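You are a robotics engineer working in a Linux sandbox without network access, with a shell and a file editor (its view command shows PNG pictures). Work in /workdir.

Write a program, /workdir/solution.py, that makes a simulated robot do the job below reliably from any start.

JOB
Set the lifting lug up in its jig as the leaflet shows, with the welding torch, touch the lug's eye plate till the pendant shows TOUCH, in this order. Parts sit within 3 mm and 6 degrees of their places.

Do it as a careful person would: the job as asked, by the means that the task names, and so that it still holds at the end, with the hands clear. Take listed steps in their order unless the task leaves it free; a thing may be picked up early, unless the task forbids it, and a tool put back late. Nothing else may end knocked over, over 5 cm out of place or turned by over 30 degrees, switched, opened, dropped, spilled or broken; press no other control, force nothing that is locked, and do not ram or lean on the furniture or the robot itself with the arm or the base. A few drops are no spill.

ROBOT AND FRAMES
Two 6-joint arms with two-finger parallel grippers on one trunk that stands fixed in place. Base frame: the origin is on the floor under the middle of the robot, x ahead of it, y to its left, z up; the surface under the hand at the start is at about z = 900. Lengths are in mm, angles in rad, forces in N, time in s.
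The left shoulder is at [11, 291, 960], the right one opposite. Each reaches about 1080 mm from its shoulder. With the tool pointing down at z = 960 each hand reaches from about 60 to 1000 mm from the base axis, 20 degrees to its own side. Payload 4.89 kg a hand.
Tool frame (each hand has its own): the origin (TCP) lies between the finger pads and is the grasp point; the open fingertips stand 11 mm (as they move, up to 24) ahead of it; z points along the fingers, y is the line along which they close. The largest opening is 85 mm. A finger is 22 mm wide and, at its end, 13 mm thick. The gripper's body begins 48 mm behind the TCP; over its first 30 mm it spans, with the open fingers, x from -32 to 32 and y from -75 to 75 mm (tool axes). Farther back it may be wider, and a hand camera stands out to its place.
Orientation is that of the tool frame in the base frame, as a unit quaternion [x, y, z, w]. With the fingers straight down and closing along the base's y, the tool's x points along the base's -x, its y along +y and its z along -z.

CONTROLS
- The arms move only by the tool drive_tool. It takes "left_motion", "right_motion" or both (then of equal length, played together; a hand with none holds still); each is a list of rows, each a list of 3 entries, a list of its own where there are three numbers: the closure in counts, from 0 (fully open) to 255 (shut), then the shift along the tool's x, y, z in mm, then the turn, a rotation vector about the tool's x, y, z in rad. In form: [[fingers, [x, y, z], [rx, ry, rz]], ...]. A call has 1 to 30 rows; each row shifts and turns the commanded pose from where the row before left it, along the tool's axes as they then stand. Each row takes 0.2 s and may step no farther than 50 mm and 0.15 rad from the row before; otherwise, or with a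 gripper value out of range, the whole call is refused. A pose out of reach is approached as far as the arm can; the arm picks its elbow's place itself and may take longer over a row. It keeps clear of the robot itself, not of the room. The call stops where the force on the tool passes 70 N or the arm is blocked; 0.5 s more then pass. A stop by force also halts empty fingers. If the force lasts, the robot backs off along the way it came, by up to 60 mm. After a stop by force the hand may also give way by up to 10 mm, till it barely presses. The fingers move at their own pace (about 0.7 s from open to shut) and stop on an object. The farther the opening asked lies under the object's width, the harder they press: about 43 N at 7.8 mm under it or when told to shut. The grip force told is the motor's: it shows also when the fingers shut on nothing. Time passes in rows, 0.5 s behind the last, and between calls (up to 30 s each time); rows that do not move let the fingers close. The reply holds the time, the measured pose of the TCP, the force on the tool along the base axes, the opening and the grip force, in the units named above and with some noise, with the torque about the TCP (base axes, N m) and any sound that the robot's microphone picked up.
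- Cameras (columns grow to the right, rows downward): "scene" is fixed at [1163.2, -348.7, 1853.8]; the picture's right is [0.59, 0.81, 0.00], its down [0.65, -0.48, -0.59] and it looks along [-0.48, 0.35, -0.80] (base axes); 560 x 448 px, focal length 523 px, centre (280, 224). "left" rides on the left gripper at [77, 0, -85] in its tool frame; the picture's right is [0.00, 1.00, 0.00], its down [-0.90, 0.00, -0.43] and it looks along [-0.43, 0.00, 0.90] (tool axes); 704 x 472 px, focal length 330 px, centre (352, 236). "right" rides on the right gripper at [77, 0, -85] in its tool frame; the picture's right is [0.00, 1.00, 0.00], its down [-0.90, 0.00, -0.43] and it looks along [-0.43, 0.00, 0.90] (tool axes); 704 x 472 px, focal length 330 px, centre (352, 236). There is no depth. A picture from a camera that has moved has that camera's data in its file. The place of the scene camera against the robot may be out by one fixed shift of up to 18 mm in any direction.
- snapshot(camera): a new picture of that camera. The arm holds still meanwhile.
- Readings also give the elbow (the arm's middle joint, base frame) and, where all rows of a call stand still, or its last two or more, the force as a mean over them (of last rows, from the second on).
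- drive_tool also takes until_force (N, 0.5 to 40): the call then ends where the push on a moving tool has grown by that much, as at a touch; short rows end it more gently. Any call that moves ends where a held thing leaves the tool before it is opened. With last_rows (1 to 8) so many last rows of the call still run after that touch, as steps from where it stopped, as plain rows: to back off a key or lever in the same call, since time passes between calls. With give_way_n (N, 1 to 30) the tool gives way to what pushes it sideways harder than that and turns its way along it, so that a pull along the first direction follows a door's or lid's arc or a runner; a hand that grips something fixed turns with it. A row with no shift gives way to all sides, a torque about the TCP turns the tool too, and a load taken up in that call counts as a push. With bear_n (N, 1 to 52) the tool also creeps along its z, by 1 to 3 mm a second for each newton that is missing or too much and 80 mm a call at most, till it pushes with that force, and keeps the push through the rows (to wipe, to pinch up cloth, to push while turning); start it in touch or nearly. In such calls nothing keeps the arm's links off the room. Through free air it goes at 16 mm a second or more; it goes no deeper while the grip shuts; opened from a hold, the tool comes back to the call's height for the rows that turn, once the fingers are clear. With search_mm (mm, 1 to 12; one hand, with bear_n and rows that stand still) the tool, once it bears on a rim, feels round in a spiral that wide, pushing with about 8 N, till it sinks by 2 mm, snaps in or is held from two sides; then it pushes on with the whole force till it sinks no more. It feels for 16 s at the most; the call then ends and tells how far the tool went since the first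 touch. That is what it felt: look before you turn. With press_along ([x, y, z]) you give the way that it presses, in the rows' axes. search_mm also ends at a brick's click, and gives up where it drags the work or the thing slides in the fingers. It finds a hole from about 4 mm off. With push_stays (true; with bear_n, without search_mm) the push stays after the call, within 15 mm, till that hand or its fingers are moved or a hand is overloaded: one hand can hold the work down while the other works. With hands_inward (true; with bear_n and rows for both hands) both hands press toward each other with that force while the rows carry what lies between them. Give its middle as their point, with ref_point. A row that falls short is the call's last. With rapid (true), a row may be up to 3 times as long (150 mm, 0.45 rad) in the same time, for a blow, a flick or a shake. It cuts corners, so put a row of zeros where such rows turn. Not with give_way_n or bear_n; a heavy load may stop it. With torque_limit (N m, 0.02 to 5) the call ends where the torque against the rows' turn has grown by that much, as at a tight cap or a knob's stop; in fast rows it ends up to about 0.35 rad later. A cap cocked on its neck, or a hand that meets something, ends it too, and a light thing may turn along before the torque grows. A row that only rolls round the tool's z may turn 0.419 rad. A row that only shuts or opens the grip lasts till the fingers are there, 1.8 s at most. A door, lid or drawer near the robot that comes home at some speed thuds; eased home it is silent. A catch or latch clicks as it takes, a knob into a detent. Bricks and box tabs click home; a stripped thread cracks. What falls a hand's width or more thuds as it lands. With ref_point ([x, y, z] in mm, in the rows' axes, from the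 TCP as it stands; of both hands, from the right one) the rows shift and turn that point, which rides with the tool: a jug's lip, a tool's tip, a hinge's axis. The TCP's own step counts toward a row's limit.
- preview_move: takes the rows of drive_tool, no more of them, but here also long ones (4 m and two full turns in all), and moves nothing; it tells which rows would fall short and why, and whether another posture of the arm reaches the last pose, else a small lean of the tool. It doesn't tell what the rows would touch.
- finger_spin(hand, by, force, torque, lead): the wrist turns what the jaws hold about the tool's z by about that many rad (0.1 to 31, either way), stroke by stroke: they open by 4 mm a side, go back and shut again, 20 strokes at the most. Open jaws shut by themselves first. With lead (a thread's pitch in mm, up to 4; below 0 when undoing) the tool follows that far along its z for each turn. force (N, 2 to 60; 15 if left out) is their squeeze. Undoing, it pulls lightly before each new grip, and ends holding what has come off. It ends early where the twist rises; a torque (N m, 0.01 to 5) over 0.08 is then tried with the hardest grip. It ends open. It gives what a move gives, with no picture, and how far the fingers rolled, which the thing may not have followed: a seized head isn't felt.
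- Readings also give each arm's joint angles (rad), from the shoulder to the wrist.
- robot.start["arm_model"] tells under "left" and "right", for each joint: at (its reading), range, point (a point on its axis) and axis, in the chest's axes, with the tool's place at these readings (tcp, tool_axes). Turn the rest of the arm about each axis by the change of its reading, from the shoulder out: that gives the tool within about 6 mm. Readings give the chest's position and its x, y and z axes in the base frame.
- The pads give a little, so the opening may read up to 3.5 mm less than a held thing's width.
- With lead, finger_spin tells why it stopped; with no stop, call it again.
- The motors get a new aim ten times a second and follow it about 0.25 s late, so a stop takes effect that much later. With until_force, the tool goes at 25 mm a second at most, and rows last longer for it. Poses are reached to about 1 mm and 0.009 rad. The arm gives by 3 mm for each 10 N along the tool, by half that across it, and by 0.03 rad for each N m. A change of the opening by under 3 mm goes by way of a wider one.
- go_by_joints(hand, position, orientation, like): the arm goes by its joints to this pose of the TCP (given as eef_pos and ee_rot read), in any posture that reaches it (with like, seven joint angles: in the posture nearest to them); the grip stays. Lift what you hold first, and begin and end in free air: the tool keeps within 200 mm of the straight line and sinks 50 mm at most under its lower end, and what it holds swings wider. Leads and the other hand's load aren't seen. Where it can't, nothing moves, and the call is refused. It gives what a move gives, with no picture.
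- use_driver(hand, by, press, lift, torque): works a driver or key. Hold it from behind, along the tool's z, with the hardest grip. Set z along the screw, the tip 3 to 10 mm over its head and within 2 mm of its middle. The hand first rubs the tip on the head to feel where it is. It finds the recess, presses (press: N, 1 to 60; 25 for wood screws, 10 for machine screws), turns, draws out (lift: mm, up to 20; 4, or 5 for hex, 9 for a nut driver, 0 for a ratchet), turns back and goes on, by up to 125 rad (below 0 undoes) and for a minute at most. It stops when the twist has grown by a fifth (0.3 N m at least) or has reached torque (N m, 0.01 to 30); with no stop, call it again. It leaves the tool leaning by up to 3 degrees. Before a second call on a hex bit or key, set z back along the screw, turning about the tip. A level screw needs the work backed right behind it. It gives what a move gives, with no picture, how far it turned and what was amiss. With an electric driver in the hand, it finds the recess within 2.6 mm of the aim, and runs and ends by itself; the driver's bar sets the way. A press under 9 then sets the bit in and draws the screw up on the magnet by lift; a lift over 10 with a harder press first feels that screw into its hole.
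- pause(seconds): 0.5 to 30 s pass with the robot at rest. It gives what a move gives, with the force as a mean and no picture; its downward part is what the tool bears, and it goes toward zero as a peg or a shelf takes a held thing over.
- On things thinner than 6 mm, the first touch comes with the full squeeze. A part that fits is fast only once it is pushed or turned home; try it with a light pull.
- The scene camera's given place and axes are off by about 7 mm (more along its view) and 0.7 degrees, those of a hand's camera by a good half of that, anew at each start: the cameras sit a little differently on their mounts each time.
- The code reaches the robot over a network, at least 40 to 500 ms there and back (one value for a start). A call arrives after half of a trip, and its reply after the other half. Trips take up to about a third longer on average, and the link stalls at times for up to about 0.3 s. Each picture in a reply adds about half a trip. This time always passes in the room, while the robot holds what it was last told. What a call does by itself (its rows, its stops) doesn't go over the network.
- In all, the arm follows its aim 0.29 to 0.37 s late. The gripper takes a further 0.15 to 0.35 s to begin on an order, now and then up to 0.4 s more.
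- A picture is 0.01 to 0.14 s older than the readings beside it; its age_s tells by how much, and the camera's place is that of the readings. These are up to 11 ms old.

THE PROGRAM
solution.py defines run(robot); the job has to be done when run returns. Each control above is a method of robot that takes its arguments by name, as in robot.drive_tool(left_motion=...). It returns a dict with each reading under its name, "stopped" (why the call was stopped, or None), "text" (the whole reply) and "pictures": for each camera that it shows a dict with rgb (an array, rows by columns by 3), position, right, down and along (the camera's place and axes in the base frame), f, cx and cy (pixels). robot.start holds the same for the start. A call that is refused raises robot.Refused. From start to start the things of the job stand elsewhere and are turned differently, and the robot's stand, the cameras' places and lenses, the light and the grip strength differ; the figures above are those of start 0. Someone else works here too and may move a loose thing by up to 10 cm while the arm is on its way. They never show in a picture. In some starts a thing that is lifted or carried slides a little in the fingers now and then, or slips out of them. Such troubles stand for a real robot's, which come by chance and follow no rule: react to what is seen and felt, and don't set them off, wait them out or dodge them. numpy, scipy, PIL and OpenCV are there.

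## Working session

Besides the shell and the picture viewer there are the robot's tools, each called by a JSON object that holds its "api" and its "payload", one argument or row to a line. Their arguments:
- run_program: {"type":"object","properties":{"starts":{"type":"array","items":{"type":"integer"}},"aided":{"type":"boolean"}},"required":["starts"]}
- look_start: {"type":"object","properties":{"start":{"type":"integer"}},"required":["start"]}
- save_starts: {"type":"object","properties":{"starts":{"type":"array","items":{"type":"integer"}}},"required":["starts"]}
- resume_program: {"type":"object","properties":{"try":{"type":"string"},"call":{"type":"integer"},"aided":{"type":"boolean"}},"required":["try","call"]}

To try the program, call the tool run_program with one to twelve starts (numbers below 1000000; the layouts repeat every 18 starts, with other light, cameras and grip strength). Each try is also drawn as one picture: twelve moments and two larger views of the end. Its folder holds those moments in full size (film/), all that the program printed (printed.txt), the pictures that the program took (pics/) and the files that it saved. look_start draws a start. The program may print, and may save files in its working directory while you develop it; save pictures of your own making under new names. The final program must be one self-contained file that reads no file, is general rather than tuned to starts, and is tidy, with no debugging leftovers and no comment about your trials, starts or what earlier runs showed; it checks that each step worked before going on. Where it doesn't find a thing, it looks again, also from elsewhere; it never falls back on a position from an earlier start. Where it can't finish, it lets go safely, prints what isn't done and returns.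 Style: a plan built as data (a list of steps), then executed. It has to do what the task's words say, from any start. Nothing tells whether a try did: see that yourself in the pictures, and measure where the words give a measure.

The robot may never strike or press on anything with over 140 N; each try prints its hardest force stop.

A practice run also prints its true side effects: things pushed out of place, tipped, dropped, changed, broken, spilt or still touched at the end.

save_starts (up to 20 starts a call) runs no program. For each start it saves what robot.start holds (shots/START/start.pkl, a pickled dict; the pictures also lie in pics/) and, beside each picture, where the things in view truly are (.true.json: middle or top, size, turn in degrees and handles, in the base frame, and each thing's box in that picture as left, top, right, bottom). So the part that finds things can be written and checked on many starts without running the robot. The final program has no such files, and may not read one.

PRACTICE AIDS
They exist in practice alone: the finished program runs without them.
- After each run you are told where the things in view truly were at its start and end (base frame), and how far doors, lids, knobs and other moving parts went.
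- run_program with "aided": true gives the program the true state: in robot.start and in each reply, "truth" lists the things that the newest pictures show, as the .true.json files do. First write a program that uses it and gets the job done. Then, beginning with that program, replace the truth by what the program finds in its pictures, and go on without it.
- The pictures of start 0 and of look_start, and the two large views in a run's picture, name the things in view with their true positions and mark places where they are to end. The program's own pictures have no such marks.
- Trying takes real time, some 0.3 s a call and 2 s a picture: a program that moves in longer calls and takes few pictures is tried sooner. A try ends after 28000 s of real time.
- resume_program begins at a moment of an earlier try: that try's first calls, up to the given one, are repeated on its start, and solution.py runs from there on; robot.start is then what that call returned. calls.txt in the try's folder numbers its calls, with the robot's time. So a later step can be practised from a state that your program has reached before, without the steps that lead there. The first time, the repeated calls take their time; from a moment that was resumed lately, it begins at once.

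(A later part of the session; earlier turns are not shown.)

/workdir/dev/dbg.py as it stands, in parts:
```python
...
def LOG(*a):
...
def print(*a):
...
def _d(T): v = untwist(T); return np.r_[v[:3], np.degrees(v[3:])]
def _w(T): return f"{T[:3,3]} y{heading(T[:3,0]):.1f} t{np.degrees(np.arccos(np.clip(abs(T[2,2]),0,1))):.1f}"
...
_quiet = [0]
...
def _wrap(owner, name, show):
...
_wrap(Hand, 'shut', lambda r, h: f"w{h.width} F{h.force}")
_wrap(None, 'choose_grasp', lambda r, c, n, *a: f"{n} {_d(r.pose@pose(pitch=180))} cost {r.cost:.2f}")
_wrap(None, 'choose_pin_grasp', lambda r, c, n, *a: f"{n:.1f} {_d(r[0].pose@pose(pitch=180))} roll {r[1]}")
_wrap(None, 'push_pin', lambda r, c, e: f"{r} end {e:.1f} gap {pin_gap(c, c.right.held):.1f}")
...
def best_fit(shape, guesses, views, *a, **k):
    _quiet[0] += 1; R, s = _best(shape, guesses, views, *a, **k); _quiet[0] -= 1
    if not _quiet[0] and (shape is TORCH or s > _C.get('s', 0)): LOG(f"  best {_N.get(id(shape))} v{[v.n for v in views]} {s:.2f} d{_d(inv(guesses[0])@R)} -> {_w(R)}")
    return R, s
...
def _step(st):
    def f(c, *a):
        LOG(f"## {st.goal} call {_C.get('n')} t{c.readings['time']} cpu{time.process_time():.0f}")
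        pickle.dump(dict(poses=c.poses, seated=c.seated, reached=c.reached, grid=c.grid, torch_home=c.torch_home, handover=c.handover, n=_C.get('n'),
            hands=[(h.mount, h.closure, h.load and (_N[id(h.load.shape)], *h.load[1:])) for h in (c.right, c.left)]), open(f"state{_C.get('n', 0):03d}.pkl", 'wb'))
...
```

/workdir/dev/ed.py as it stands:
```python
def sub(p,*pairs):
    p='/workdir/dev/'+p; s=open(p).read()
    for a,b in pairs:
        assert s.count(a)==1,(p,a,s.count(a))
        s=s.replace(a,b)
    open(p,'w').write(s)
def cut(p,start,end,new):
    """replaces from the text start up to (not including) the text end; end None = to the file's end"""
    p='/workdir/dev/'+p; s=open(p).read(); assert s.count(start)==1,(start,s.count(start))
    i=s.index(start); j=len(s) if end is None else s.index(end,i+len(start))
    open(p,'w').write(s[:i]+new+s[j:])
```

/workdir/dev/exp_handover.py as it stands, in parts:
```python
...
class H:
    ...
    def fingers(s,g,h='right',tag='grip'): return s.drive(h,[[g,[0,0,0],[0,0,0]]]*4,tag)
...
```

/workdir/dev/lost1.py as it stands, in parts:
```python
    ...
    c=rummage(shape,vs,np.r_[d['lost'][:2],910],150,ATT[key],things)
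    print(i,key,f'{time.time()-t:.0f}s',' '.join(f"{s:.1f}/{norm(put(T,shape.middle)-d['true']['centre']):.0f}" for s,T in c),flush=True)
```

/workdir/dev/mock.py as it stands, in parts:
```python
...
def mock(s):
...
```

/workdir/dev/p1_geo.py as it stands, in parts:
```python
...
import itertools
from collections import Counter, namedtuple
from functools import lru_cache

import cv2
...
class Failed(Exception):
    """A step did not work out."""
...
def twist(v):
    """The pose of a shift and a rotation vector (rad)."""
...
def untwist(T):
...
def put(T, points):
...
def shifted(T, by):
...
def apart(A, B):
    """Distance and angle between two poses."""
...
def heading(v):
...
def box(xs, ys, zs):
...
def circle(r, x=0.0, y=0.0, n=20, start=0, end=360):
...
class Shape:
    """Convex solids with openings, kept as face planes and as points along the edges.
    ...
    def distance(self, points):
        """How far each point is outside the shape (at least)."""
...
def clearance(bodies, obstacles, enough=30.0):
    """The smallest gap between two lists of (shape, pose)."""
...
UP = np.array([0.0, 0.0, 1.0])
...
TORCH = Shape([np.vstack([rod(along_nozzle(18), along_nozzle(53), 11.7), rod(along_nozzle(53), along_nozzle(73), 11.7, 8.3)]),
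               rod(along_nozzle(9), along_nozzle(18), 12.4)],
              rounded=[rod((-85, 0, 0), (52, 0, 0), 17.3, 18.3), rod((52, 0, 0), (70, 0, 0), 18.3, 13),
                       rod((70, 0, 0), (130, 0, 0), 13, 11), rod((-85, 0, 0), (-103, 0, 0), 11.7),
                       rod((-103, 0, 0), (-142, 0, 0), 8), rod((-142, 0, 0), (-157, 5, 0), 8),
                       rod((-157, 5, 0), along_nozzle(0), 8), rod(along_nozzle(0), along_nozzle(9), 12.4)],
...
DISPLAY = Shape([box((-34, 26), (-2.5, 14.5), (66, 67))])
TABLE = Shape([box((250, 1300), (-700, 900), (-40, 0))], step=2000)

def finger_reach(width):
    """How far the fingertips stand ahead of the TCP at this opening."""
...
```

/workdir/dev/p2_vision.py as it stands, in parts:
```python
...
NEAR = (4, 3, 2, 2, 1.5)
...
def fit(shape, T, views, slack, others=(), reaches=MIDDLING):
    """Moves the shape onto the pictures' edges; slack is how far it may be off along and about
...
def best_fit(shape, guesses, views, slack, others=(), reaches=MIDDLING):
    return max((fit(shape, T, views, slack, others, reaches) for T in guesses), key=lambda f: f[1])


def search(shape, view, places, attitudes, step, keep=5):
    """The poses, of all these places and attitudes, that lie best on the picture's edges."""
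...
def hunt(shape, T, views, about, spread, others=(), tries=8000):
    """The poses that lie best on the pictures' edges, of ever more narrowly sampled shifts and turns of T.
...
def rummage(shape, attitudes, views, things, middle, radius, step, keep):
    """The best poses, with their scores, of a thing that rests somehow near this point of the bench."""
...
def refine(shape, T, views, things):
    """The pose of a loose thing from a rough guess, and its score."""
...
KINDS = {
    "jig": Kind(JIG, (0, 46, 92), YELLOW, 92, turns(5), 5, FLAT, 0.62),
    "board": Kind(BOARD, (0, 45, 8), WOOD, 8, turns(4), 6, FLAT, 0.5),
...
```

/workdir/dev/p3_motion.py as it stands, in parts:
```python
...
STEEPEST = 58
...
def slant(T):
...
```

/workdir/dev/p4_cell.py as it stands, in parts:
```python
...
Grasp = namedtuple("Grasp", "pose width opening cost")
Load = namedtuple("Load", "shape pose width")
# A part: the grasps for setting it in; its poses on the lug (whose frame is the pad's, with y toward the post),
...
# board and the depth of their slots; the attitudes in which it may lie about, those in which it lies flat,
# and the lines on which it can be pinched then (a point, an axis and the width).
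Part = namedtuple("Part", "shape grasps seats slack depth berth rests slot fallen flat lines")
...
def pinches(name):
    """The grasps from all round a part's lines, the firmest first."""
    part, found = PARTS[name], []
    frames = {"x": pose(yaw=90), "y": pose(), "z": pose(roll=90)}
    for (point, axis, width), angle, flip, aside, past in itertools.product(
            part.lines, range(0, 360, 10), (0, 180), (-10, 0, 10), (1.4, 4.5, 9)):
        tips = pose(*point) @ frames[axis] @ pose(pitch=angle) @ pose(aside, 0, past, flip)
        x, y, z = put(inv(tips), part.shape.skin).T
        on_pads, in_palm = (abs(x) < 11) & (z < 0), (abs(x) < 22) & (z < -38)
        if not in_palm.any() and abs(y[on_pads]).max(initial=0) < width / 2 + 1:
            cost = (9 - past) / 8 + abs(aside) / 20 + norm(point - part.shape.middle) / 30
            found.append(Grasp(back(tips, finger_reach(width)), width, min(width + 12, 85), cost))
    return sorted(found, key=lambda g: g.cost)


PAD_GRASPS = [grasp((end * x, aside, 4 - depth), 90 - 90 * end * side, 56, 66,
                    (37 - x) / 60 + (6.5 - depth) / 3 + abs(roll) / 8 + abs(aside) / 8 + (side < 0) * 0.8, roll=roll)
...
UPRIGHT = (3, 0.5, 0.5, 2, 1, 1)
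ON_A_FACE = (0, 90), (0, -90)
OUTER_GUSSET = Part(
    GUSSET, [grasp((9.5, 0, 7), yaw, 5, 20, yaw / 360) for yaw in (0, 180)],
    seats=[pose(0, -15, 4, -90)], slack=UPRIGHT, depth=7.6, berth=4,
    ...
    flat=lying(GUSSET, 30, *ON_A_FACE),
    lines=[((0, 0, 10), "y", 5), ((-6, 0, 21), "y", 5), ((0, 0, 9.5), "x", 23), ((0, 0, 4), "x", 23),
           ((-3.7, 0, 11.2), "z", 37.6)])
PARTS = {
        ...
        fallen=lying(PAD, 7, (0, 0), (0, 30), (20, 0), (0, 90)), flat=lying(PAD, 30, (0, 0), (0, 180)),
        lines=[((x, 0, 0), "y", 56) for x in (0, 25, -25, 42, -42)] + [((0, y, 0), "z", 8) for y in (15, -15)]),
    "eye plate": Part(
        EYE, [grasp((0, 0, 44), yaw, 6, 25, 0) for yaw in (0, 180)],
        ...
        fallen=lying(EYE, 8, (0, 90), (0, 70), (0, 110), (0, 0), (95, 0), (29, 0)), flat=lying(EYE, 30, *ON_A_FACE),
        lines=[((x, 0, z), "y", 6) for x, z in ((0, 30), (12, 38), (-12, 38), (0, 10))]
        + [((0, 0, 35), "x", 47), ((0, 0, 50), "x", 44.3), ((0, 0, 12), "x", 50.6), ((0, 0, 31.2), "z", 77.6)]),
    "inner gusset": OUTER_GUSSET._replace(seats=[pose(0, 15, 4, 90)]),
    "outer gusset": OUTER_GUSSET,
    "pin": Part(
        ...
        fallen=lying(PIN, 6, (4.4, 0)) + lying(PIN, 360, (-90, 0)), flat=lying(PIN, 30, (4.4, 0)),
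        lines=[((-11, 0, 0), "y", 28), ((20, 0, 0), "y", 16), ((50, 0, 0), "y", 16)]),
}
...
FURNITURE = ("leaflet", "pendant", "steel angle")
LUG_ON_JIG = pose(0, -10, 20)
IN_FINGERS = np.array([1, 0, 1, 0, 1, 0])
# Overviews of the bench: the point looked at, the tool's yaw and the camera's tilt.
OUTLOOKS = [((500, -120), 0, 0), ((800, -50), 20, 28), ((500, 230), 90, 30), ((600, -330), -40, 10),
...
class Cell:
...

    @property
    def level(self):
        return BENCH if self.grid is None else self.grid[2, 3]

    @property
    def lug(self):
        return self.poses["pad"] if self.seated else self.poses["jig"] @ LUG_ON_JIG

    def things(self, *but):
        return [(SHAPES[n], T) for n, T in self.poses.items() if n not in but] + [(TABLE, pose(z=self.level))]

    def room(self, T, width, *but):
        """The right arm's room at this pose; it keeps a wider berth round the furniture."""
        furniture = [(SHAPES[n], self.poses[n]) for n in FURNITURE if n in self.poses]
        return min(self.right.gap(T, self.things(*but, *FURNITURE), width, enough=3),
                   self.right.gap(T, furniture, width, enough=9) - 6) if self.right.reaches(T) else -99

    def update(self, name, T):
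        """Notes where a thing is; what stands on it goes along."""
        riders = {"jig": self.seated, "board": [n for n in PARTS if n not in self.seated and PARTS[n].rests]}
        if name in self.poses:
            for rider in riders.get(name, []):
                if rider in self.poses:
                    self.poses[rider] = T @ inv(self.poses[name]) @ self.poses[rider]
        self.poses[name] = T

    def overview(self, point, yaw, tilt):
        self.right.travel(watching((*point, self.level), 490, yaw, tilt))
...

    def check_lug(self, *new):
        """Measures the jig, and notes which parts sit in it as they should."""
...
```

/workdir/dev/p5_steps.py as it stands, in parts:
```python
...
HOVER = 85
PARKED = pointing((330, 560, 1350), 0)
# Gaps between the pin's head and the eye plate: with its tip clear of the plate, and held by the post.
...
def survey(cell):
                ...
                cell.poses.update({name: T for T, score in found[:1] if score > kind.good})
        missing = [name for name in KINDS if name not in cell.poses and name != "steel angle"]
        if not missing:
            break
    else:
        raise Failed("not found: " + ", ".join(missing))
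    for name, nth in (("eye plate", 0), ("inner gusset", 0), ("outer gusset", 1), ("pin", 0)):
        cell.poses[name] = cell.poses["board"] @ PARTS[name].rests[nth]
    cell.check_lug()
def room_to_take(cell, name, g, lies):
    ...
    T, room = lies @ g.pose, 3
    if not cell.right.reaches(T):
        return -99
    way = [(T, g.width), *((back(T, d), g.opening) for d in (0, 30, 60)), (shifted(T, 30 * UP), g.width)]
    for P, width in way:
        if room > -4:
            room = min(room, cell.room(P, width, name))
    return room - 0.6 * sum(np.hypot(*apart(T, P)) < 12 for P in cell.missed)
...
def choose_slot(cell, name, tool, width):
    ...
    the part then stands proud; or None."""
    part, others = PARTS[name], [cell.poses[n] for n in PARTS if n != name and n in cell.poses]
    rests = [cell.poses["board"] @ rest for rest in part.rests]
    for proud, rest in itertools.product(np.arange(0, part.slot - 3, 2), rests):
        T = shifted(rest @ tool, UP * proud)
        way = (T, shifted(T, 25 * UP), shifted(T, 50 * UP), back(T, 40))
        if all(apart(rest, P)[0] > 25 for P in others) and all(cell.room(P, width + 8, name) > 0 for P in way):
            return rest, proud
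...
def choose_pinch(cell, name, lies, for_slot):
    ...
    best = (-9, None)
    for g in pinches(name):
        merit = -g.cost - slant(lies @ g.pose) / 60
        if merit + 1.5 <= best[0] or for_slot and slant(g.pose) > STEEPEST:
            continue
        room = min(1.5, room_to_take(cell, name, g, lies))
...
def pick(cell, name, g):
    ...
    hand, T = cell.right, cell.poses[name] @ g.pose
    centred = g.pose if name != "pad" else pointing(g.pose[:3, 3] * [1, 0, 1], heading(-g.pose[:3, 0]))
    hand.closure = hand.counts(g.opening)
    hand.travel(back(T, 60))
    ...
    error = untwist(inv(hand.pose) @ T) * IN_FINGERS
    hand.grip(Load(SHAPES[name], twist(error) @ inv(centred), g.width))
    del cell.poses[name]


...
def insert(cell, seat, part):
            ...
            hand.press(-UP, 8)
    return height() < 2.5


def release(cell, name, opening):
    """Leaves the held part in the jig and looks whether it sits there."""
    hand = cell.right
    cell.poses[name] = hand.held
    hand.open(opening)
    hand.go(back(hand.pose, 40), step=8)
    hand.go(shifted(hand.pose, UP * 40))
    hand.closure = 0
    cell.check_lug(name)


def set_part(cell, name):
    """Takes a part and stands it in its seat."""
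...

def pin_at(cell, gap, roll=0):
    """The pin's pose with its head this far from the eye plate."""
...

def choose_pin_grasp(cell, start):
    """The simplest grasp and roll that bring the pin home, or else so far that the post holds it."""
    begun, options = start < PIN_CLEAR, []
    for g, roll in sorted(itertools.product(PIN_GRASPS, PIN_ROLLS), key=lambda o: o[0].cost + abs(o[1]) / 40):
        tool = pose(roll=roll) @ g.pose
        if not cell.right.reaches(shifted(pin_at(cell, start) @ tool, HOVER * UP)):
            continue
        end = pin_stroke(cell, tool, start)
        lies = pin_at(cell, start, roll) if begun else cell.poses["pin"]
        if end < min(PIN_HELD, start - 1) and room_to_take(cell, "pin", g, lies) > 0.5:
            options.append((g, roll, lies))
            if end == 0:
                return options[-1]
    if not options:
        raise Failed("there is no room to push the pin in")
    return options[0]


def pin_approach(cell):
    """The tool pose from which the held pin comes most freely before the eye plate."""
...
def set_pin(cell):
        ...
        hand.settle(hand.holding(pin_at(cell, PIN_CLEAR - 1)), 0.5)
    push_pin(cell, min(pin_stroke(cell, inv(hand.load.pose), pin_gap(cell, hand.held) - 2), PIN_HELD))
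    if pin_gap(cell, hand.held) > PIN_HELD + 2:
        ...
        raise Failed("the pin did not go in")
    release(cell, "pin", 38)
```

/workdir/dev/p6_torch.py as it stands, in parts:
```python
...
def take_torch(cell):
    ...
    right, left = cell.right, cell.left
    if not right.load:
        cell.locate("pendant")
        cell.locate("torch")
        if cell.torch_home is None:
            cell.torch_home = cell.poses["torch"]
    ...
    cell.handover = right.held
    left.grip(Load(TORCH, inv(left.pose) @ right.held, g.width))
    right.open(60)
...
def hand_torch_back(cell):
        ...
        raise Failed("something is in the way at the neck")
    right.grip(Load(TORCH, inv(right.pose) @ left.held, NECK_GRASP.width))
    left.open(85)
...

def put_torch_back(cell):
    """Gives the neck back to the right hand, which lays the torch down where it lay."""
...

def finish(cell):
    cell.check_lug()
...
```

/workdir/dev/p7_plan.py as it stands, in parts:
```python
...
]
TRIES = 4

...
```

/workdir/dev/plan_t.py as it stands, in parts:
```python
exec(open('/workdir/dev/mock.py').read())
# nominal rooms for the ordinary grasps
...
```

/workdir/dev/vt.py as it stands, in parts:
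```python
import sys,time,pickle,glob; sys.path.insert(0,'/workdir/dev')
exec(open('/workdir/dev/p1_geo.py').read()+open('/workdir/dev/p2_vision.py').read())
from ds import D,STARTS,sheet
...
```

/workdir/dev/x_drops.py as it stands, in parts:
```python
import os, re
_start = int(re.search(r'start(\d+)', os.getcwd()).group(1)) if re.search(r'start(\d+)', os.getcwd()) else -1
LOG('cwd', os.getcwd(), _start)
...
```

```bash
cd /workdir; cat > dev/plan_t2.py <<'E'
exec(open('/workdir/dev/mock.py').read())
rng=np.random.default_rng(int(sys.argv[1])); res=Counter(); bad=[]
def plan(c,name):
    lies=c.poses[name]
    if name=='pin':
        try: choose_pin_grasp(c,PIN_CLEAR); return 'direct'
        except Failed: pass
    elif choose_grasp(c,name): return 'direct'
    g=PARTS[name].slot and choose_pinch(c,name,lies,True)
    if g: return f'slot c{g.cost:.1f} w{g.width} s{slant(lies@g.pose):.0f} p{choose_slot(c,name,g.pose,g.width)[1]}'
    g=choose_pinch(c,name,lies,False)
    if not g: return 'NONE'
    try: T=choose_spot(c,name,g.pose,g.width)
    except Failed: return 'NOSPOT'
    return f'spot c{g.cost:.1f} w{g.width} s{slant(lies@g.pose):.0f} at {T[:3,3]-c.poses["board"][:3,3]}'
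t0=time.time()
while time.time()-t0<float(sys.argv[2]):
    s=int(rng.integers(18)); c=mock(s); name=rng.choice(['eye plate','inner gusset','outer gusset','pin','pad'],p=[.28,.26,.26,.12,.08]); part=PARTS[name]
    for n,nth in (("eye plate",0),("inner gusset",0),("outer gusset",1),("pin",0)): c.poses[n]=c.poses['board']@PARTS[n].rests[nth]
    for n in PARTS:
        if n==name: break
        c.poses[n]=c.lug@PARTS[n].seats[0]; c.seated.append(n)
    a,b=c.poses.pop(name)[:3,3],c.lug[:3,3]; things=c.things()
    for _ in range(200):
        p=a+(b-a)*rng.uniform(0,1)+np.r_[rng.normal(size=2)*45,0]; p[2]=900
        flat=rng.uniform()<0.7 or name in('pin','pad'); A=pose(yaw=rng.uniform(0,360))@(part.flat[rng.integers(len(part.flat))] if flat else part.fallen[rng.integers(len(part.fallen)//2,len(part.fallen))])
        for z in (0,8,15.3,22,24,26):
            T=shifted(A,p+z*UP)
            if clearance([(part.shape,shifted(T,0.3*UP))],things,3)>0: break
        else: continue
        under=np.array([p+(z-1)*UP])
        if min(sh.distance(put(inv(P),under))[0] for sh,P in things)<0 and p[0]>330: break
    c.poses[name]=T; t=time.time(); r=plan(c,name); res[name.split()[-1],flat,r.split()[0]]+=1
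    print(s,name,'flat' if flat else f'edge{np.degrees(np.arccos(T[2,2])):.0f}',z,put(inv(c.poses['jig']),p)[:2].round(),r,f'{time.time()-t:.0f}s',flush=True)
    if r.startswith('NO'): bad.append((s,name,dict(c.poses),list(c.seated)))
print(sorted(res.items())); pickle.dump(bad,open(f'/tmp/bad{sys.argv[1]}.pkl','wb'))
E
export OMP_NUM_THREADS=1 OPENBLAS_NUM_THREADS=1; (timeout 570 python3 dev/plan_t2.py 1 200 > /tmp/a1.txt 2>&1 & timeout 570 python3 dev/plan_t2.py 2 200 > /tmp/a2.txt 2>&1; wait); cat /tmp/a1.txt /tmp/a2.txt | cut -c1-200
```

```text
8 pad flat 15.3 [  2. -49.] direct 1s
15 pin flat 15.3 [60. 48.] direct 1s
12 pin flat 8 [-148.   30.] direct 0s
8 inner gusset flat 8 [246.  93.] spot c1.0 w23 s0 at [211.2  40.    3.5] 17s
13 outer gusset edge180 0 [-93.  68.] spot c0.1 w23 s0 at [213.4  80.   25.6] 5s
9 eye plate flat 0 [  -7. -112.] slot c1.6 w47 s40 p0 5s
10 outer gusset flat 0 [234. -24.] slot c1.5 w23 s50 p8.0 4s
1 inner gusset edge180 0 [107.  57.] spot c0.0 w5 s0 at [206.7  68.4  25.6] 4s
6 outer gusset flat 0 [-100.   15.] NONE 12s
17 inner gusset edge90 15.3 [-25. -47.] spot c0.6 w37.6 s0 at [211.2  94.1  11.4] 11s
5 outer gusset edge90 0 [111. -35.] spot c0.0 w5 s0 at [211.2  85.7  11.4] 7s
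12 pin flat 15.3 [-76. -45.] spot c0.8 w16 s4 at [172.  80.  15.] 82s
10 eye plate edge0 26 [ 242. -183.] direct 0s
10 eye plate edge95 22 [ 192. -125.] slot c0.5 w6 s45 p0 0s
17 inner gusset flat 0 [163. 187.] NONE 14s
16 pad flat 15.3 [67. 58.] spot c1.4 w56 s0 at [200.  80.   5.] 7s
13 pad flat 0 [-151.   63.] direct 2s
16 eye plate edge29 8 [-132.  -18.] direct 0s
5 eye plate edge29 0 [273. 136.] direct 0s
17 inner gusset flat 22 [166. 127.] spot c1.1 w37.6 s0 at [205.6  70.3   3.5] 19s
5 inner gusset edge126 0 [103.  23.] spot c0.5 w5 s4 at [213.4  77.4  16.5] 22s
[(('gusset', False, 'spot'), 5), (('gusset', True, 'NONE'), 2), (('gusset', True, 'slot'), 1), (('gusset', True, 'spot'), 2), (('pad', True, 'direct'), 2), (('pad', True, 'spot'), 1), (('pin', True, '
15 inner gusset edge90 0 [103. -44.] spot c0.5 w5 s0 at [187.4  80.7  11.4] 14s
15 eye plate edge0 22 [-48. 180.] direct 0s
16 inner gusset flat 8 [-136.   48.] spot c1.1 w37.6 s0 at [200.   68.8   3.5] 16s
9 pin flat 0 [ -34. -136.] direct 2s
3 pin flat 8 [263. -52.] direct 1s
9 outer gusset flat 0 [  71. -121.] spot c1.0 w23 s0 at [211.2  80.    3.5] 16s
3 pad flat 15.3 [ 71. -52.] direct 1s
10 pad flat 15.3 [ 74. -60.] spot c0.9 w56 s0 at [200.  80.   5.] 4s
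13 eye plate flat 0 [-218.  164.] slot c1.6 w47 s40 p0 3s
16 outer gusset flat 0 [-9. 89.] slot c1.5 w23 s50 p8.0 4s
11 eye plate edge0 8 [284.  -3.] direct 0s
11 eye plate edge29 0 [88. 12.] direct 0s
10 pin flat 8 [ 162. -193.] spot c0.3 w16 s4 at [172.  80.  15.] 89s
2 eye plate edge29 0 [98.  8.] direct 0s
16 inner gusset edge180 8 [-221.   19.] spot c0.0 w5 s0 at [206.7  68.4  25.6] 7s
14 eye plate edge29 0 [-57.  77.] direct 0s
2 pin flat 8 [241. -48.] direct 1s
10 eye plate edge95 8 [  48. -117.] spot c0.0 w77.6 s5 at [201.8  48.8  22.8] 4s
0 inner gusset flat 0 [113. -64.] spot c1.2 w23 s0 at [211.2  80.    3.5] 10s
5 outer gusset flat 22 [184.  37.] slot c1.5 w23 s50 p8.0 4s
10 pin flat 8 [ 158. -268.] direct 0s
2 eye plate edge29 8 [191. -12.] direct 0s
6 eye plate edge0 8 [-111.   78.] direct 0s
10 inner gusset edge90 15.3 [ 40. -56.] slot c1.0 w5 s40 p4.0 3s
16 inner gusset edge54 0 [-101.  -36.] direct 0s
10 inner gusset flat 15.3 [ 37. -58.] spot c1.1 w37.6 s0 at [200.   68.8   3.5] 14s
14 eye plate edge29 15.3 [-45. -62.] slot c0.5 w6 s1 p0 1s
4 outer gusset flat 24 [ -5. -34.] spot c1.5 w23 s0 at [200.   68.8   3.5] 29s
[(('gusset', False, 'direct'), 1), (('gusset', False, 'slot'), 1), (('gusset', False, 'spot'), 2), (('gusset', True, 'slot'), 2), (('gusset', True, 'spot'), 5), (('pad', True, 'direct'), 1), (('pad', 
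```

```bash
cd /workdir; cat > /tmp/e.py <<'E'
exec(open('/workdir/dev/ed.py').read())
cut('p4_cell.py','''    part, found = PARTS[name], []''','PAD_GRASPS =','''    part, found = PARTS[name], []
    for (point, way, width), angle, flip, aside, past in itertools.product(
            part.lines, range(0, 360, 10), (0, 180), (-10, 0, 10), (1.4, 4.5, 9)):
        tips = pose(*point) @ way @ pose(pitch=angle) @ pose(aside, 0, past, flip)
        x, y, z = put(inv(tips), part.shape.skin).T
        on_pads, in_palm = (abs(x) < 11) & (z < 0), (abs(x) < 22) & (z < -38)
        if not in_palm.any() and abs(y[on_pads]).max(initial=0) < width / 2 + 1:
            cost = (9 - past) / 8 + abs(aside) / 20 + norm(point - part.shape.middle) / 30
            found += [Grasp(back(tips, finger_reach(width)), width, min(width + more, 85), cost + dearer)
                      for more, dearer in ((12, 0), (5, 0.8))]
    return sorted(found, key=lambda g: g.cost)


''')
sub('p4_cell.py',
("(a point, an axis and the width)","(a point, the way of closing and the width)"),
("ON_A_FACE = (0, 90), (0, -90)\n","ON_A_FACE = (0, 90), (0, -90)\nALONG_X, ALONG_Y, ALONG_Z, ACROSS_SLOPE = pose(yaw=90), pose(), pose(roll=90), pose(pitch=-36) @ pose(yaw=90)\n"),
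('''    lines=[((0, 0, 10), "y", 5), ((-6, 0, 21), "y", 5), ((0, 0, 9.5), "x", 23), ((0, 0, 4), "x", 23),
           ((-3.7, 0, 11.2), "z", 37.6)])''','''    lines=[((0, 0, 10), ALONG_Y, 5), ((-6, 0, 21), ALONG_Y, 5), ((0, 0, 9.5), ALONG_X, 23), ((0, 0, 4), ALONG_X, 23),
           ((-3.7, 0, 11.2), ALONG_Z, 37.6), ((0, 0, 6), ACROSS_SLOPE, 25.7)])'''),
('''lines=[((x, 0, 0), "y", 56) for x in (0, 25, -25, 42, -42)] + [((0, y, 0), "z", 8) for y in (15, -15)]),''',
'''lines=[((x, 0, 0), ALONG_Y, 56) for x in (0, 25, -25, 42, -42)] + [((0, y, 0), ALONG_Z, 8) for y in (15, -15)]),'''),
('''        lines=[((x, 0, z), "y", 6) for x, z in ((0, 30), (12, 38), (-12, 38), (0, 10))]
        + [((0, 0, 35), "x", 47), ((0, 0, 50), "x", 44.3), ((0, 0, 12), "x", 50.6), ((0, 0, 31.2), "z", 77.6)]),''',
'''        lines=[((x, 0, z), ALONG_Y, 6) for x, z in ((0, 30), (12, 38), (-12, 38), (0, 10))]
        + [((0, 0, z), ALONG_X, width) for z, width in ((35, 47), (50, 44.3), (12, 50.6))]
        + [((0, 0, 31.2), ALONG_Z, 77.6)]),'''),
('''lines=[((-11, 0, 0), "y", 28), ((20, 0, 0), "y", 16), ((50, 0, 0), "y", 16)]),''',
'''lines=[((x, 0, 0), ALONG_Y, width) for x, width in ((-11, 28), (20, 16), (50, 16))]),'''))
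sub('p5_steps.py',
('''        if room > -4:
            room''','''        if room > -1:
            room'''),
('''    if not cell.right.reaches(T):
        return -99
''','''    if slant(T) > STEEPEST or put(T, FINGERTIPS * [1, g.width / 2, finger_reach(g.width)])[:, 2].min() < cell.level - 1:
        return -99
'''),
('''PARKED = ''','''FINGERTIPS = box((-11, 11), (-1, 1), (1,))
PARKED = '''))
cut('p5_steps.py','def choose_pin_grasp','def pin_approach','''def choose_pin_grasp(cell, start):
    """The simplest grasp and roll that bring the pin home, or else so far that the post holds it; or None."""
    begun, options = start < PIN_CLEAR, []
    for g, roll in sorted(itertools.product(PIN_GRASPS, PIN_ROLLS), key=lambda o: o[0].cost + abs(o[1]) / 40):
        tool = pose(roll=roll) @ g.pose
        lies = pin_at(cell, start, roll) if begun else cell.poses["pin"]
        if cell.right.reaches(shifted(pin_at(cell, start) @ tool, HOVER * UP)) and room_to_take(cell, "pin", g, lies) > 0:
            end = pin_stroke(cell, tool, start)
            if end == 0:
                return g, roll, lies
            if end < min(PIN_HELD, start - 1):
                options.append((g, roll, lies))
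    return options[0] if options else None


''')
E
python3 /tmp/e.py
python3 - <<'E'
s=open('/workdir/dev/plan_t2.py').read()
a=s.index("    if name=='pin':"); b=s.index("t0=time")
s=s[:a]+'''    for g in pinches(name):
        if room_to_take(c,name,g,lies)>0: return 'ok'
    return 'NONE'
'''+s[b:]
s=s.replace("    print(s,name,","    if r!='ok': print(s,name,").replace("p=[.28,.26,.26,.12,.08]","p=[.3,.3,.3,.05,.05]")
open('/workdir/dev/plan_t3.py','w').write(s)
E
export OMP_NUM_THREADS=1 OPENBLAS_NUM_THREADS=1; (timeout 570 python3 dev/plan_t3.py 1 240 > /tmp/a1.txt 2>&1 & timeout 570 python3 dev/plan_t3.py 2 240 > /tmp/a2.txt 2>&1; wait); cat /tmp/a1.txt /tmp/a2.txt | cut -c1-400
```

```text
7 outer gusset edge90 0 [ 11. -74.] NONE 16s
12 inner gusset flat 24 [ -2. -33.] NONE 22s
6 outer gusset flat 8 [-128.   55.] NONE 14s
[(('gusset', False, 'NONE'), 1), (('gusset', False, 'ok'), 13), (('gusset', True, 'NONE'), 2), (('gusset', True, 'ok'), 36), (('pad', True, 'ok'), 3), (('pin', True, 'ok'), 5), (('plate', False, 'ok'), 21), (('plate', True, 'ok'), 12)]
10 outer gusset flat 0 [-88.  94.] NONE 3s
2 outer gusset flat 15.3 [33. 33.] NONE 21s
10 pad flat 0 [ 12. 124.] NONE 7s
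[(('gusset', False, 'ok'), 24), (('gusset', True, 'NONE'), 2), (('gusset', True, 'ok'), 46), (('pad', True, 'NONE'), 1), (('pad', True, 'ok'), 3), (('pin', True, 'ok'), 7), (('plate', False, 'ok'), 43), (('plate', True, 'ok'), 15)]
```

```bash
cd /workdir; cat > /tmp/e.py <<'E'
exec(open('/workdir/dev/ed.py').read())
sub('p1_geo.py',("from collections import Counter, namedtuple\n","from collections import Counter, namedtuple\nfrom contextlib import suppress\n"),
("TABLE = Shape(","PATCH = Shape([box((-90, 90), (-90, 90), (25, 30))], step=30)\nTABLE = Shape("))
sub('p4_cell.py',
('Load = namedtuple("Load", "shape pose width")','Load = namedtuple("Load", "shape pose width name")'),
('''# and the lines on which it can be pinched then (a point, the way of closing and the width).
Part = namedtuple("Part", "shape grasps seats slack depth berth rests slot fallen flat lines")''',
'''# the lines on which it can be pinched then (a point, the way of closing and the width), and the rolls that
# leave it looking the same.
Part = namedtuple("Part", "shape grasps seats slack depth berth rests slot fallen flat lines rolls", defaults=[(0,)])'''),
("[((0, y, 0), ALONG_Z, 8) for y in (15, -15)]),","[((0, y, 0), ALONG_Z, 8) for y in (15, -15)],\n        rolls=(0, 180)),"),
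("((-11, 28), (20, 16), (50, 16))]),","((-11, 28), (20, 16), (50, 16))],\n        rolls=range(0, 360, 3)),"),
('''    def things(self, *but):''','''    @property
    def achieved(self):
        in_hand = {"torch"} if self.left.load and not self.right.load or "touch" in self.reached else set()
        return {*self.seated, *self.reached} - {"torch"} | in_hand

    def on_board(self, name):
        return name in self.poses and all(abs((inv(self.poses["board"]) @ self.poses[name])[:2, 3]) < (130, 85))

    def off_seat(self, name):
        """How far a part is from its seat, as a distance and an angle."""
        seats = [self.lug @ seat for seat in PARTS[name].seats]
        return min((apart(self.poses[name], S) for S in seats), key=sum) if name in self.poses else (np.inf, np.inf)

    def free_rests(self, name):
        others = [self.poses[n] for n in PARTS if n != name and n in self.poses]
        rests = [self.poses["board"] @ rest for rest in PARTS[name].rests]
        return [rest for rest in rests if all(apart(rest, T)[0] > 25 for T in others)]

    def things(self, *but):'''))
cut('p4_cell.py','    def update(self, name, T):','    def overview','''    def update(self, name, T):
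        """Notes where a thing is; what stands on it goes along."""
        if name in self.poses:
            riders = {"jig": self.seated, "board": [n for n in PARTS if self.on_board(n)]}
            for rider in set(riders.get(name, [])) & set(self.poses):
                self.poses[rider] = T @ inv(self.poses[name]) @ self.poses[rider]
        self.poses[name] = T

''')
cut('p4_cell.py','    def check_lug(self, *new):',None,'''    def judge(self, name, views, margin):
        """A part's pose in or over its seat and its score; standing proud has to score better by the margin."""
        part, others = PARTS[name], self.things(name)
        seat, way_out = self.lug @ part.seats[0], np.array([-1, 0, 0]) if name == "pin" else UP
        T, score = fit(part.shape, seat, views, part.slack, others, NEAR)
        guesses = [seat @ pose(*way_out * d) for d in np.arange(3.8, min(part.depth, 30) + 1, 3.8)]
        proud, likelier = best_fit(part.shape, guesses, views, part.slack, others, NEAR)
        return (proud, likelier) if likelier > score + margin else (T, score)

    def check_lug(self, *new):
        """Measures the jig, and notes which parts sit in it as they should."""
        views = self.locate("jig")
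        expected, self.seated = [name for name in PARTS if name in (*self.seated, *new)], []
        for name in expected:
            margin, enough = (0.08, 0.5) if name in new else (0.15, 0.38)
            T, score = self.judge(name, views, margin)
            if score < enough + 0.05 or apart(T, self.lug @ PARTS[name].seats[0])[0] > 2.5:
                closer = self.inspect(SHAPES[name], self.lug @ PARTS[name].seats[0], [name], 185)
                T, score = self.judge(name, closer, margin)
            self.poses[name] = T
            if score < enough:
                self.lost_at = self.poses.pop(name)[:3, 3]
            elif np.less(self.off_seat(name), SEATED).all():
                self.seated.append(name)

    def examine(self, name, guess):
        """Looks closely for a part at or near this pose; tells whether it was found."""
        part, things = PARTS[name], self.things(name)
        views = self.inspect(part.shape, guess, [name], count=3)
        found = [refine(part.shape, guess, views, things)]
        if found[0][1] < 0.7:
            middle = np.r_[put(guess, part.shape.middle)[:2], self.level]
            near = rummage(part.shape, part.fallen, views, things, middle, 30, 2.5, 10)
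            found += near + [refine(part.shape, T, views, things) for T, _ in near[:2]]
        T, score = max(found, key=lambda f: f[1])
        if score > 0.57:
            self.poses[name] = max((T @ pose(roll=roll) for roll in part.rolls), key=lambda P: P[2, 2])
        return score > 0.57

    def seek(self, name):
        """Looks for a part that may lie anyhow, first round where it was lost and then farther out."""
        part, things, examined = PARTS[name], self.things(name), []
        for offset in [(0, 0), *circle(220, n=6)]:
            middle = np.r_[self.lost_at[:2] + offset, self.level]
            middle[0] = max(middle[0], 360)
            with suppress(Failed):
                views = self.inspect(PATCH, pose(*middle), distance=280, count=3)
                for T, score in rummage(part.shape, part.fallen, views, things, middle, 150, 3.5, 20)[:5]:
                    if score > 0.38 and all(apart(T, other)[0] > 30 for other in examined):
                        examined.append(T)
                        if self.examine(name, T):
                            return
        raise Failed(f"the {name} was not found")

    def locate_part(self, name):
        """Finds a part: half way in its seat, in its place on the board, where it was left, or anywhere about."""
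        part = PARTS[name]
        if name in self.poses and np.less(self.off_seat(name), (35, 5)).all():
            return
        if part.rests and (name not in self.poses or self.on_board(name)):
            views = self.locate("board")
            guesses = [rest @ pose(along) for rest in self.free_rests(name) for along in (0, -5, 5)]
            T, score = best_fit(part.shape, guesses, views, part.slack, self.things(*PARTS), NEAR)
            if score > 0.58:
                self.poses[name] = T
                return
        if name in self.poses:
            if self.examine(name, self.poses[name]):
                return
            self.lost_at = self.poses.pop(name)[:3, 3]
        self.seek(name)
''')
sub('p4_cell.py',("LUG_ON_JIG = pose(0, -10, 20)\n","LUG_ON_JIG = pose(0, -10, 20)\nSEATED = (2.5, 5)\n"))
sub('p2_vision.py',("    return max((fit(shape, T, views, slack, others, reaches) for T in guesses), key=lambda f: f[1])",
"    return max((fit(shape, T, views, slack, others, reaches) for T in guesses), key=lambda f: f[1], default=(None, 0))"))
sub('p5_steps.py',
('''    part, others = PARTS[name], [cell.poses[n] for n in PARTS if n != name and n in cell.poses]
    rests = [cell.poses["board"] @ rest for rest in part.rests]
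    for proud, rest in itertools.product(np.arange(0, part.slot - 3, 2), rests):''','''    for proud, rest in itertools.product(np.arange(0, PARTS[name].slot - 3, 2), cell.free_rests(name)):'''),
('''        if all(apart(rest, P)[0] > 25 for P in others) and all(cell.room''','''        if all(cell.room'''),
('''missing = [name for name in KINDS if name not in cell.poses and name != "steel angle"]
        if not missing:
            break
    else:
        raise Failed("not found: " + ", ".join(missing))
''','''missing = [name for name in KINDS if name not in cell.poses and name != "steel angle"]
        if not missing:
            break
    if set(missing) - {"pad"}:
        raise Failed("not found: " + ", ".join(missing))
    cell.lost_at = cell.poses["board"][:3, 3]
'''),
('''    centred = g.pose if name != "pad" else pointing(g.pose[:3, 3] * [1, 0, 1], heading(-g.pose[:3, 0]))
''','''    centred = pointing(g.pose[:3, 3] * [1, 0, 1], heading(-g.pose[:3, 0])) if g.opening == PAD_OPENING else g.pose
    cell.missed.append(T)
'''),
('''twist(error) @ inv(centred), g.width))
    del cell.poses[name]
''','''twist(error) @ inv(centred), g.width, name))
    cell.missed.clear()
    del cell.poses[name]
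'''),
("    return height() < 2.5\n","    return height() < 5\n"),
('''    hand.closure = 0
    cell.check_lug(name)
''','''    hand.closure = 0
'''),
('''    """Leaves the held part in the jig and looks whether it sits there."""
    hand = cell.right
    cell.poses[name] = hand.held
''','''    hand = cell.right
    cell.poses[name] = hand.held
'''))
sub('p4_cell.py',("PAD_GRASPS = [grasp((end * x, aside, 4 - depth), 90 - 90 * end * side, 56, 66,","PAD_OPENING = 66\nPAD_GRASPS = [grasp((end * x, aside, 4 - depth), 90 - 90 * end * side, 56, PAD_OPENING,"))
cut('p5_steps.py','def set_part(cell, name):','def pin_at','''def measure_pinch(hand):
    """Finds how a plate that is held by its edges has swung in the fingers."""
    view, shape = hand.look(), hand.load.shape
    guesses = hunt(shape, hand.held, [view], hand.pose @ pose(z=20), (1.5, 0.5, 1.5, 1, 12, 1))
    T, score = best_fit(shape, [hand.held, *guesses], [view], (1, 0.7, 1, 1.5, 1, 1), reaches=NEAR)
    if score > 0.55:
        hand.note_hold(T)


def stand_in_slot(cell, name):
    """Lowers the held part into a slot of the board, feeling across it for the gap; tells whether it went in."""
    hand, depth = cell.right, PARTS[name].slot
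    slot = choose_slot(cell, name, inv(hand.load.pose), hand.width)
    if slot:
        hand.travel(hand.holding(slot[0] @ pose(z=50)))
    if slot and hand.width > 15:
        measure_pinch(hand)
        slot = choose_slot(cell, name, inv(hand.load.pose), hand.width)
    if not slot:
        return False
    rest, proud = slot
    above = lambda height, aside=0: hand.holding(rest @ pose(0, aside, height))
    hand.travel(above(50))
    hand.move(above(depth + 8), step=4, until_force=3)
    for aside in (0, 1, -1, 2, -2, 3, -3):
        hand.settle(above(depth + 5, aside), 0.6)
        if not hand.move(above(proud - 0.5, aside), step=1, until_force=3) or (hand.held - rest)[2, 3] < depth - 3:
            return True
    hand.go(above(50), step=10)
    return False


def set_down(cell, name):
    """Stands the held part in a slot of the board, or else lays it on a free spot of the bench."""
    hand = cell.right
    if stand_in_slot(cell, name):
        release(cell, name, hand.width + 8)
        return
    T = hand.holding(choose_spot(cell, name, inv(hand.load.pose), hand.width))
    hand.travel(shifted(T, 50 * UP))
    hand.move(T, step=3, until_force=3)
    release(cell, name, hand.width + 20)


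def ready(cell, name, choose):
    """Finds a part and gives the grasp that choose() picks for it, or None if it already sits in its place.
    A part that lies awkwardly, or did not go in as it was held, is set down anew first."""
    hand, part = cell.right, PARTS[name]
    if cell.left.load:
        put_torch_back(cell)
    for _ in range(6):
        if hand.load:
            set_down(cell, hand.load.name)
        cell.locate_part(name)
        if np.less(cell.off_seat(name), SEATED).all():
            cell.seated.append(name)
            return None
        cell.reached &= {"survey"}
        if chosen := choose():
            return chosen
        lies = cell.poses[name]
        g = part.slot and choose_pinch(cell, name, lies, True) or choose_pinch(cell, name, lies, False)
        if not g:
            break
        pick(cell, name, g)
        lift(hand)
    raise Failed(f"the {name} lies so that it cannot be taken")


def set_part(cell, name):
    """Takes a part and stands it in its seat."""
    hand, part = cell.right, PARTS[name]
    if not (g := ready(cell, name, lambda: choose_grasp(cell, name))):
        return
    pick(cell, name, g)
    lift(hand)
    seat = lambda: choose_seat(cell, name, inv(hand.load.pose), hand.width)[1]
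    bring(cell, lambda: hand.holding(seat() @ pose(part.berth, 0, HOVER)))
    if not insert(cell, seat(), part):
        hand.go(shifted(hand.pose, UP * 60), step=10)
        raise Failed(f"the {name} did not go in")
    release(cell, name, hand.width + 10)
    cell.check_lug(name)


''')
cut('p5_steps.py','''    hand = cell.right
    begun = "pin"''','''    push_pin(cell, min(''','''    hand, begun = cell.right, lambda: np.less(cell.off_seat("pin"), (35, 5)).all()
    start = lambda: pin_gap(cell, cell.poses["pin"]) if begun() else PIN_CLEAR
    if not (chosen := ready(cell, "pin", lambda: choose_pin_grasp(cell, start()))):
        return
    loose = not begun()
    g, roll, cell.poses["pin"] = chosen
    pick(cell, "pin", g)
    hand.note_hold(hand.held @ pose(roll=-roll))
    if loose:
        lift(hand)
        bring(cell, lambda: pin_approach(cell))
        hand.go(hand.holding(pin_at(cell, PIN_CLEAR)), step=8)
        hand.settle(hand.holding(pin_at(cell, PIN_CLEAR - 1)), 0.5)
''')
sub('p5_steps.py',('''    release(cell, "pin", 38)''','''    release(cell, "pin", 38)
    cell.check_lug("pin")'''))
sub('p6_torch.py',
("inv(left.pose) @ right.held, g.width))","inv(left.pose) @ right.held, g.width, \"torch\"))"),
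("inv(right.pose) @ left.held, NECK_GRASP.width))","inv(right.pose) @ left.held, NECK_GRASP.width, \"torch\"))"),
('''    if not right.load:
        cell.locate("pendant")
''','''    if not right.load:
        left.travel(PARKED)
        cell.locate("pendant")
'''))
cut('p6_torch.py','def put_torch_back(cell):','def finish','''def lay_torch(cell, way):
    """The right hand takes the torch this way and lays it down where it lay."""
    right, home = cell.right, cell.torch_home
    right.go(*(T @ NECK_GRASP.pose for T in [*way, shifted(home, 15 * UP)]), **GENTLY)
    right.move(home @ NECK_GRASP.pose, step=2, until_force=8)
    right.open(NECK_GRASP.opening)
    right.go(back(right.pose, 60), step=15)
    right.closure = 0
    cell.poses["torch"] = home


def put_torch_back(cell):
    """Gives the neck back to the right hand, which lays the torch down; sets it right if it lies askew."""
    way = lifted(cell.torch_home)
    if cell.left.load:
        hand_torch_back(cell)
        wait_for_torch(cell, way)
    if cell.right.load:
        lay_torch(cell, way[::-1])
    cell.left.travel(PARKED)
    for _ in range(3):
        cell.locate("torch")
        if np.less(apart(cell.poses["torch"], cell.torch_home), (30, 20)).all():
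            return
        pick(cell, "torch", NECK_GRASP)
        lay_torch(cell, [shifted(cell.right.held, 30 * UP)])
    raise Failed("the torch does not lie where it lay")


''')
open('/workdir/dev/p6_torch.py','a').write('''

def give_up(cell):
    """Puts down whatever is still held, and takes the hands clear."""
    with suppress(Exception):
        if load := cell.left.load or cell.right.load:
            put_torch_back(cell) if load.name == "torch" else set_down(cell, load.name)
    for hand in (cell.right, cell.left):
        with suppress(Exception):
            if hand.load:
                hand.move(shifted(hand.pose, UP * (cell.level - hand.pose[2, 3])), step=3, until_force=8)
                hand.open(hand.width + 20)
                hand.go(back(hand.pose, 40), step=8)
        with suppress(Exception):
            hand.go(shifted(hand.pose, UP * max(0, 1150 - hand.pose[2, 3])), step=20)
''')
cut('p7_plan.py','TRIES = 4',None,'''TRIES = 6


def run(robot):
    cell, tries = Cell(robot), Counter()
    while left_to_do := [step for step in PLAN if step.goal not in cell.achieved]:
        step = left_to_do[0]
        tries[step.goal] += 1
        if tries[step.goal] > TRIES:
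            give_up(cell)
            print("not done:", "; ".join(step.what for step in left_to_do))
            return
        try:
            step.action(cell, *step.arguments)
            cell.reached |= {step.goal} - set(PARTS)
        except (Failed, robot.Refused) as trouble:
            print(f"trouble ({step.what}): {trouble}")
    print("done")
''')
sub('dbg.py',
('''f"{n} {_d(r.pose@pose(pitch=180))} cost {r.cost:.2f}")''','''f"{n} {_d(r.pose@pose(pitch=180))} cost {r.cost:.2f}" if r else 'NONE')
_wrap(None, 'choose_pinch', lambda r, c, n, l, s: f"{n} slot {s} " + (f"w{r.width}/{r.opening} slant {slant(l@r.pose):.0f} {_d(r.pose)} cost {r.cost:.2f}" if r else 'NONE'))
_wrap(None, 'choose_spot', lambda r, *a: _w(r))
_wrap(None, 'stand_in_slot', lambda r, c, *a: f"{r} {_w(c.right.held)}")
_wrap(Cell, 'examine', lambda r, c, n, *a: f"{r} {_w(c.poses[n]) if r else ''}")
def _hush(name, show):
    f = globals()[name]
    def g(*a, **k):
        _quiet[0] += 1; t = time.time()
        try: r = f(*a, **k)
        finally: _quiet[0] -= 1
        if not _quiet[0]: LOG(f"  {name}: {show(r, *a)} ({time.time()-t:.0f}s)")
        return r
    globals()[name] = g
_hush('rummage', lambda r, s, a, v, *_: f"v{[x.n for x in v]} " + ' '.join(f"{q:.2f}{put(T,s.middle).round()}" for T, q in r[:4]))
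_hush('refine', lambda r, s, T, v, *_: f"v{[x.n for x in v]} {r[1]:.2f} d{_d(inv(T)@r[0])} mid {put(r[0],s.middle)}")'''),
('''{_d(r[0].pose@pose(pitch=180))} roll {r[1]}")''','''{_d(r[0].pose@pose(pitch=180))} roll {r[1]}" if r else 'NONE')'''),
("if not _quiet[0] and (shape is TORCH or s > _C.get('s', 0))","if not _quiet[0] and R is not None and (shape is TORCH or s > _C.get('s', 0) or len(guesses) not in (2, 4, 7))"),
("torch_home=c.torch_home,","torch_home=c.torch_home, lost_at=c.lost_at,"))
E
python3 /tmp/e.py
cat > dev/x_slip.py <<'E'
# dev hook: opens the fingers once, somewhere on the carry of one part (starts 1000..1999)
import os, re
_m = re.search(r'start(\d+)', os.getcwd()); _start = int(_m.group(1)) if _m else -1
_rng = np.random.default_rng(_start + 5)
_todo = {0: ['eye plate', 'inner gusset'], 1: ['inner gusset', 'pin'], 2: ['eye plate', 'outer gusset'], 3: ['pad', 'outer gusset']}[_start % 4] if 1000 <= _start < 2000 else []
_bring = bring
def bring(cell, place):
    hand = cell.right
    if hand.load.name in _todo:
        _todo.remove(hand.load.name)
        poses = [hand.pose]
        for P in hand.route(place()): poses += hand.line(poses[-1], P, 30, 7.5)[1:]
        steps = [untwist(inv(a) @ b) for a, b in zip(poses, poses[1:])]
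        k = max(1, int(_rng.uniform(0.05, 1) * len(steps)))
        hand.drive(steps[:k] + [np.zeros(6)])
        LOG('STAGED DROP', hand.load.name, hand.held[:3, 3])
        cell.lost_at = put(hand.held, hand.load.shape.middle); hand.open(hand.width + 12)
        raise Dropped('staged drop')
    _bring(cell, place)
if _todo: PLAN[:] = PLAN[:max(i for i, s in enumerate(PLAN) if s.goal in _todo) + 1]
E
dev/build.sh dev/x_slip.py && python3 dev/plan_t.py | head -3
```

```text
0 ['3.0/2.0', '3.0/3.0', '3.0/1.5', '3.0/1.5'] 0.0 0
1 ['3.0/2.0', '3.0/3.0', '3.0/1.5', '3.0/1.5'] 0.0 0
2 ['3.0/2.0', '3.0/3.0', '3.0/1.5', '3.0/1.5'] 0.0 0Traceback (most recent call last):
  File "/workdir/dev/plan_t.py", line 13, in <module>
    print(s,row,round(g.cost,2),roll,flush=True)
    ~~~~~^^^^^^^^^^^^^^^^^^^^^^^^^^^^^^^^^^^^^^^
BrokenPipeError: [Errno 32] Broken pipe
Exception ignored on flushing sys.stdout:
BrokenPipeError: [Errno 32] Broken pipe
```

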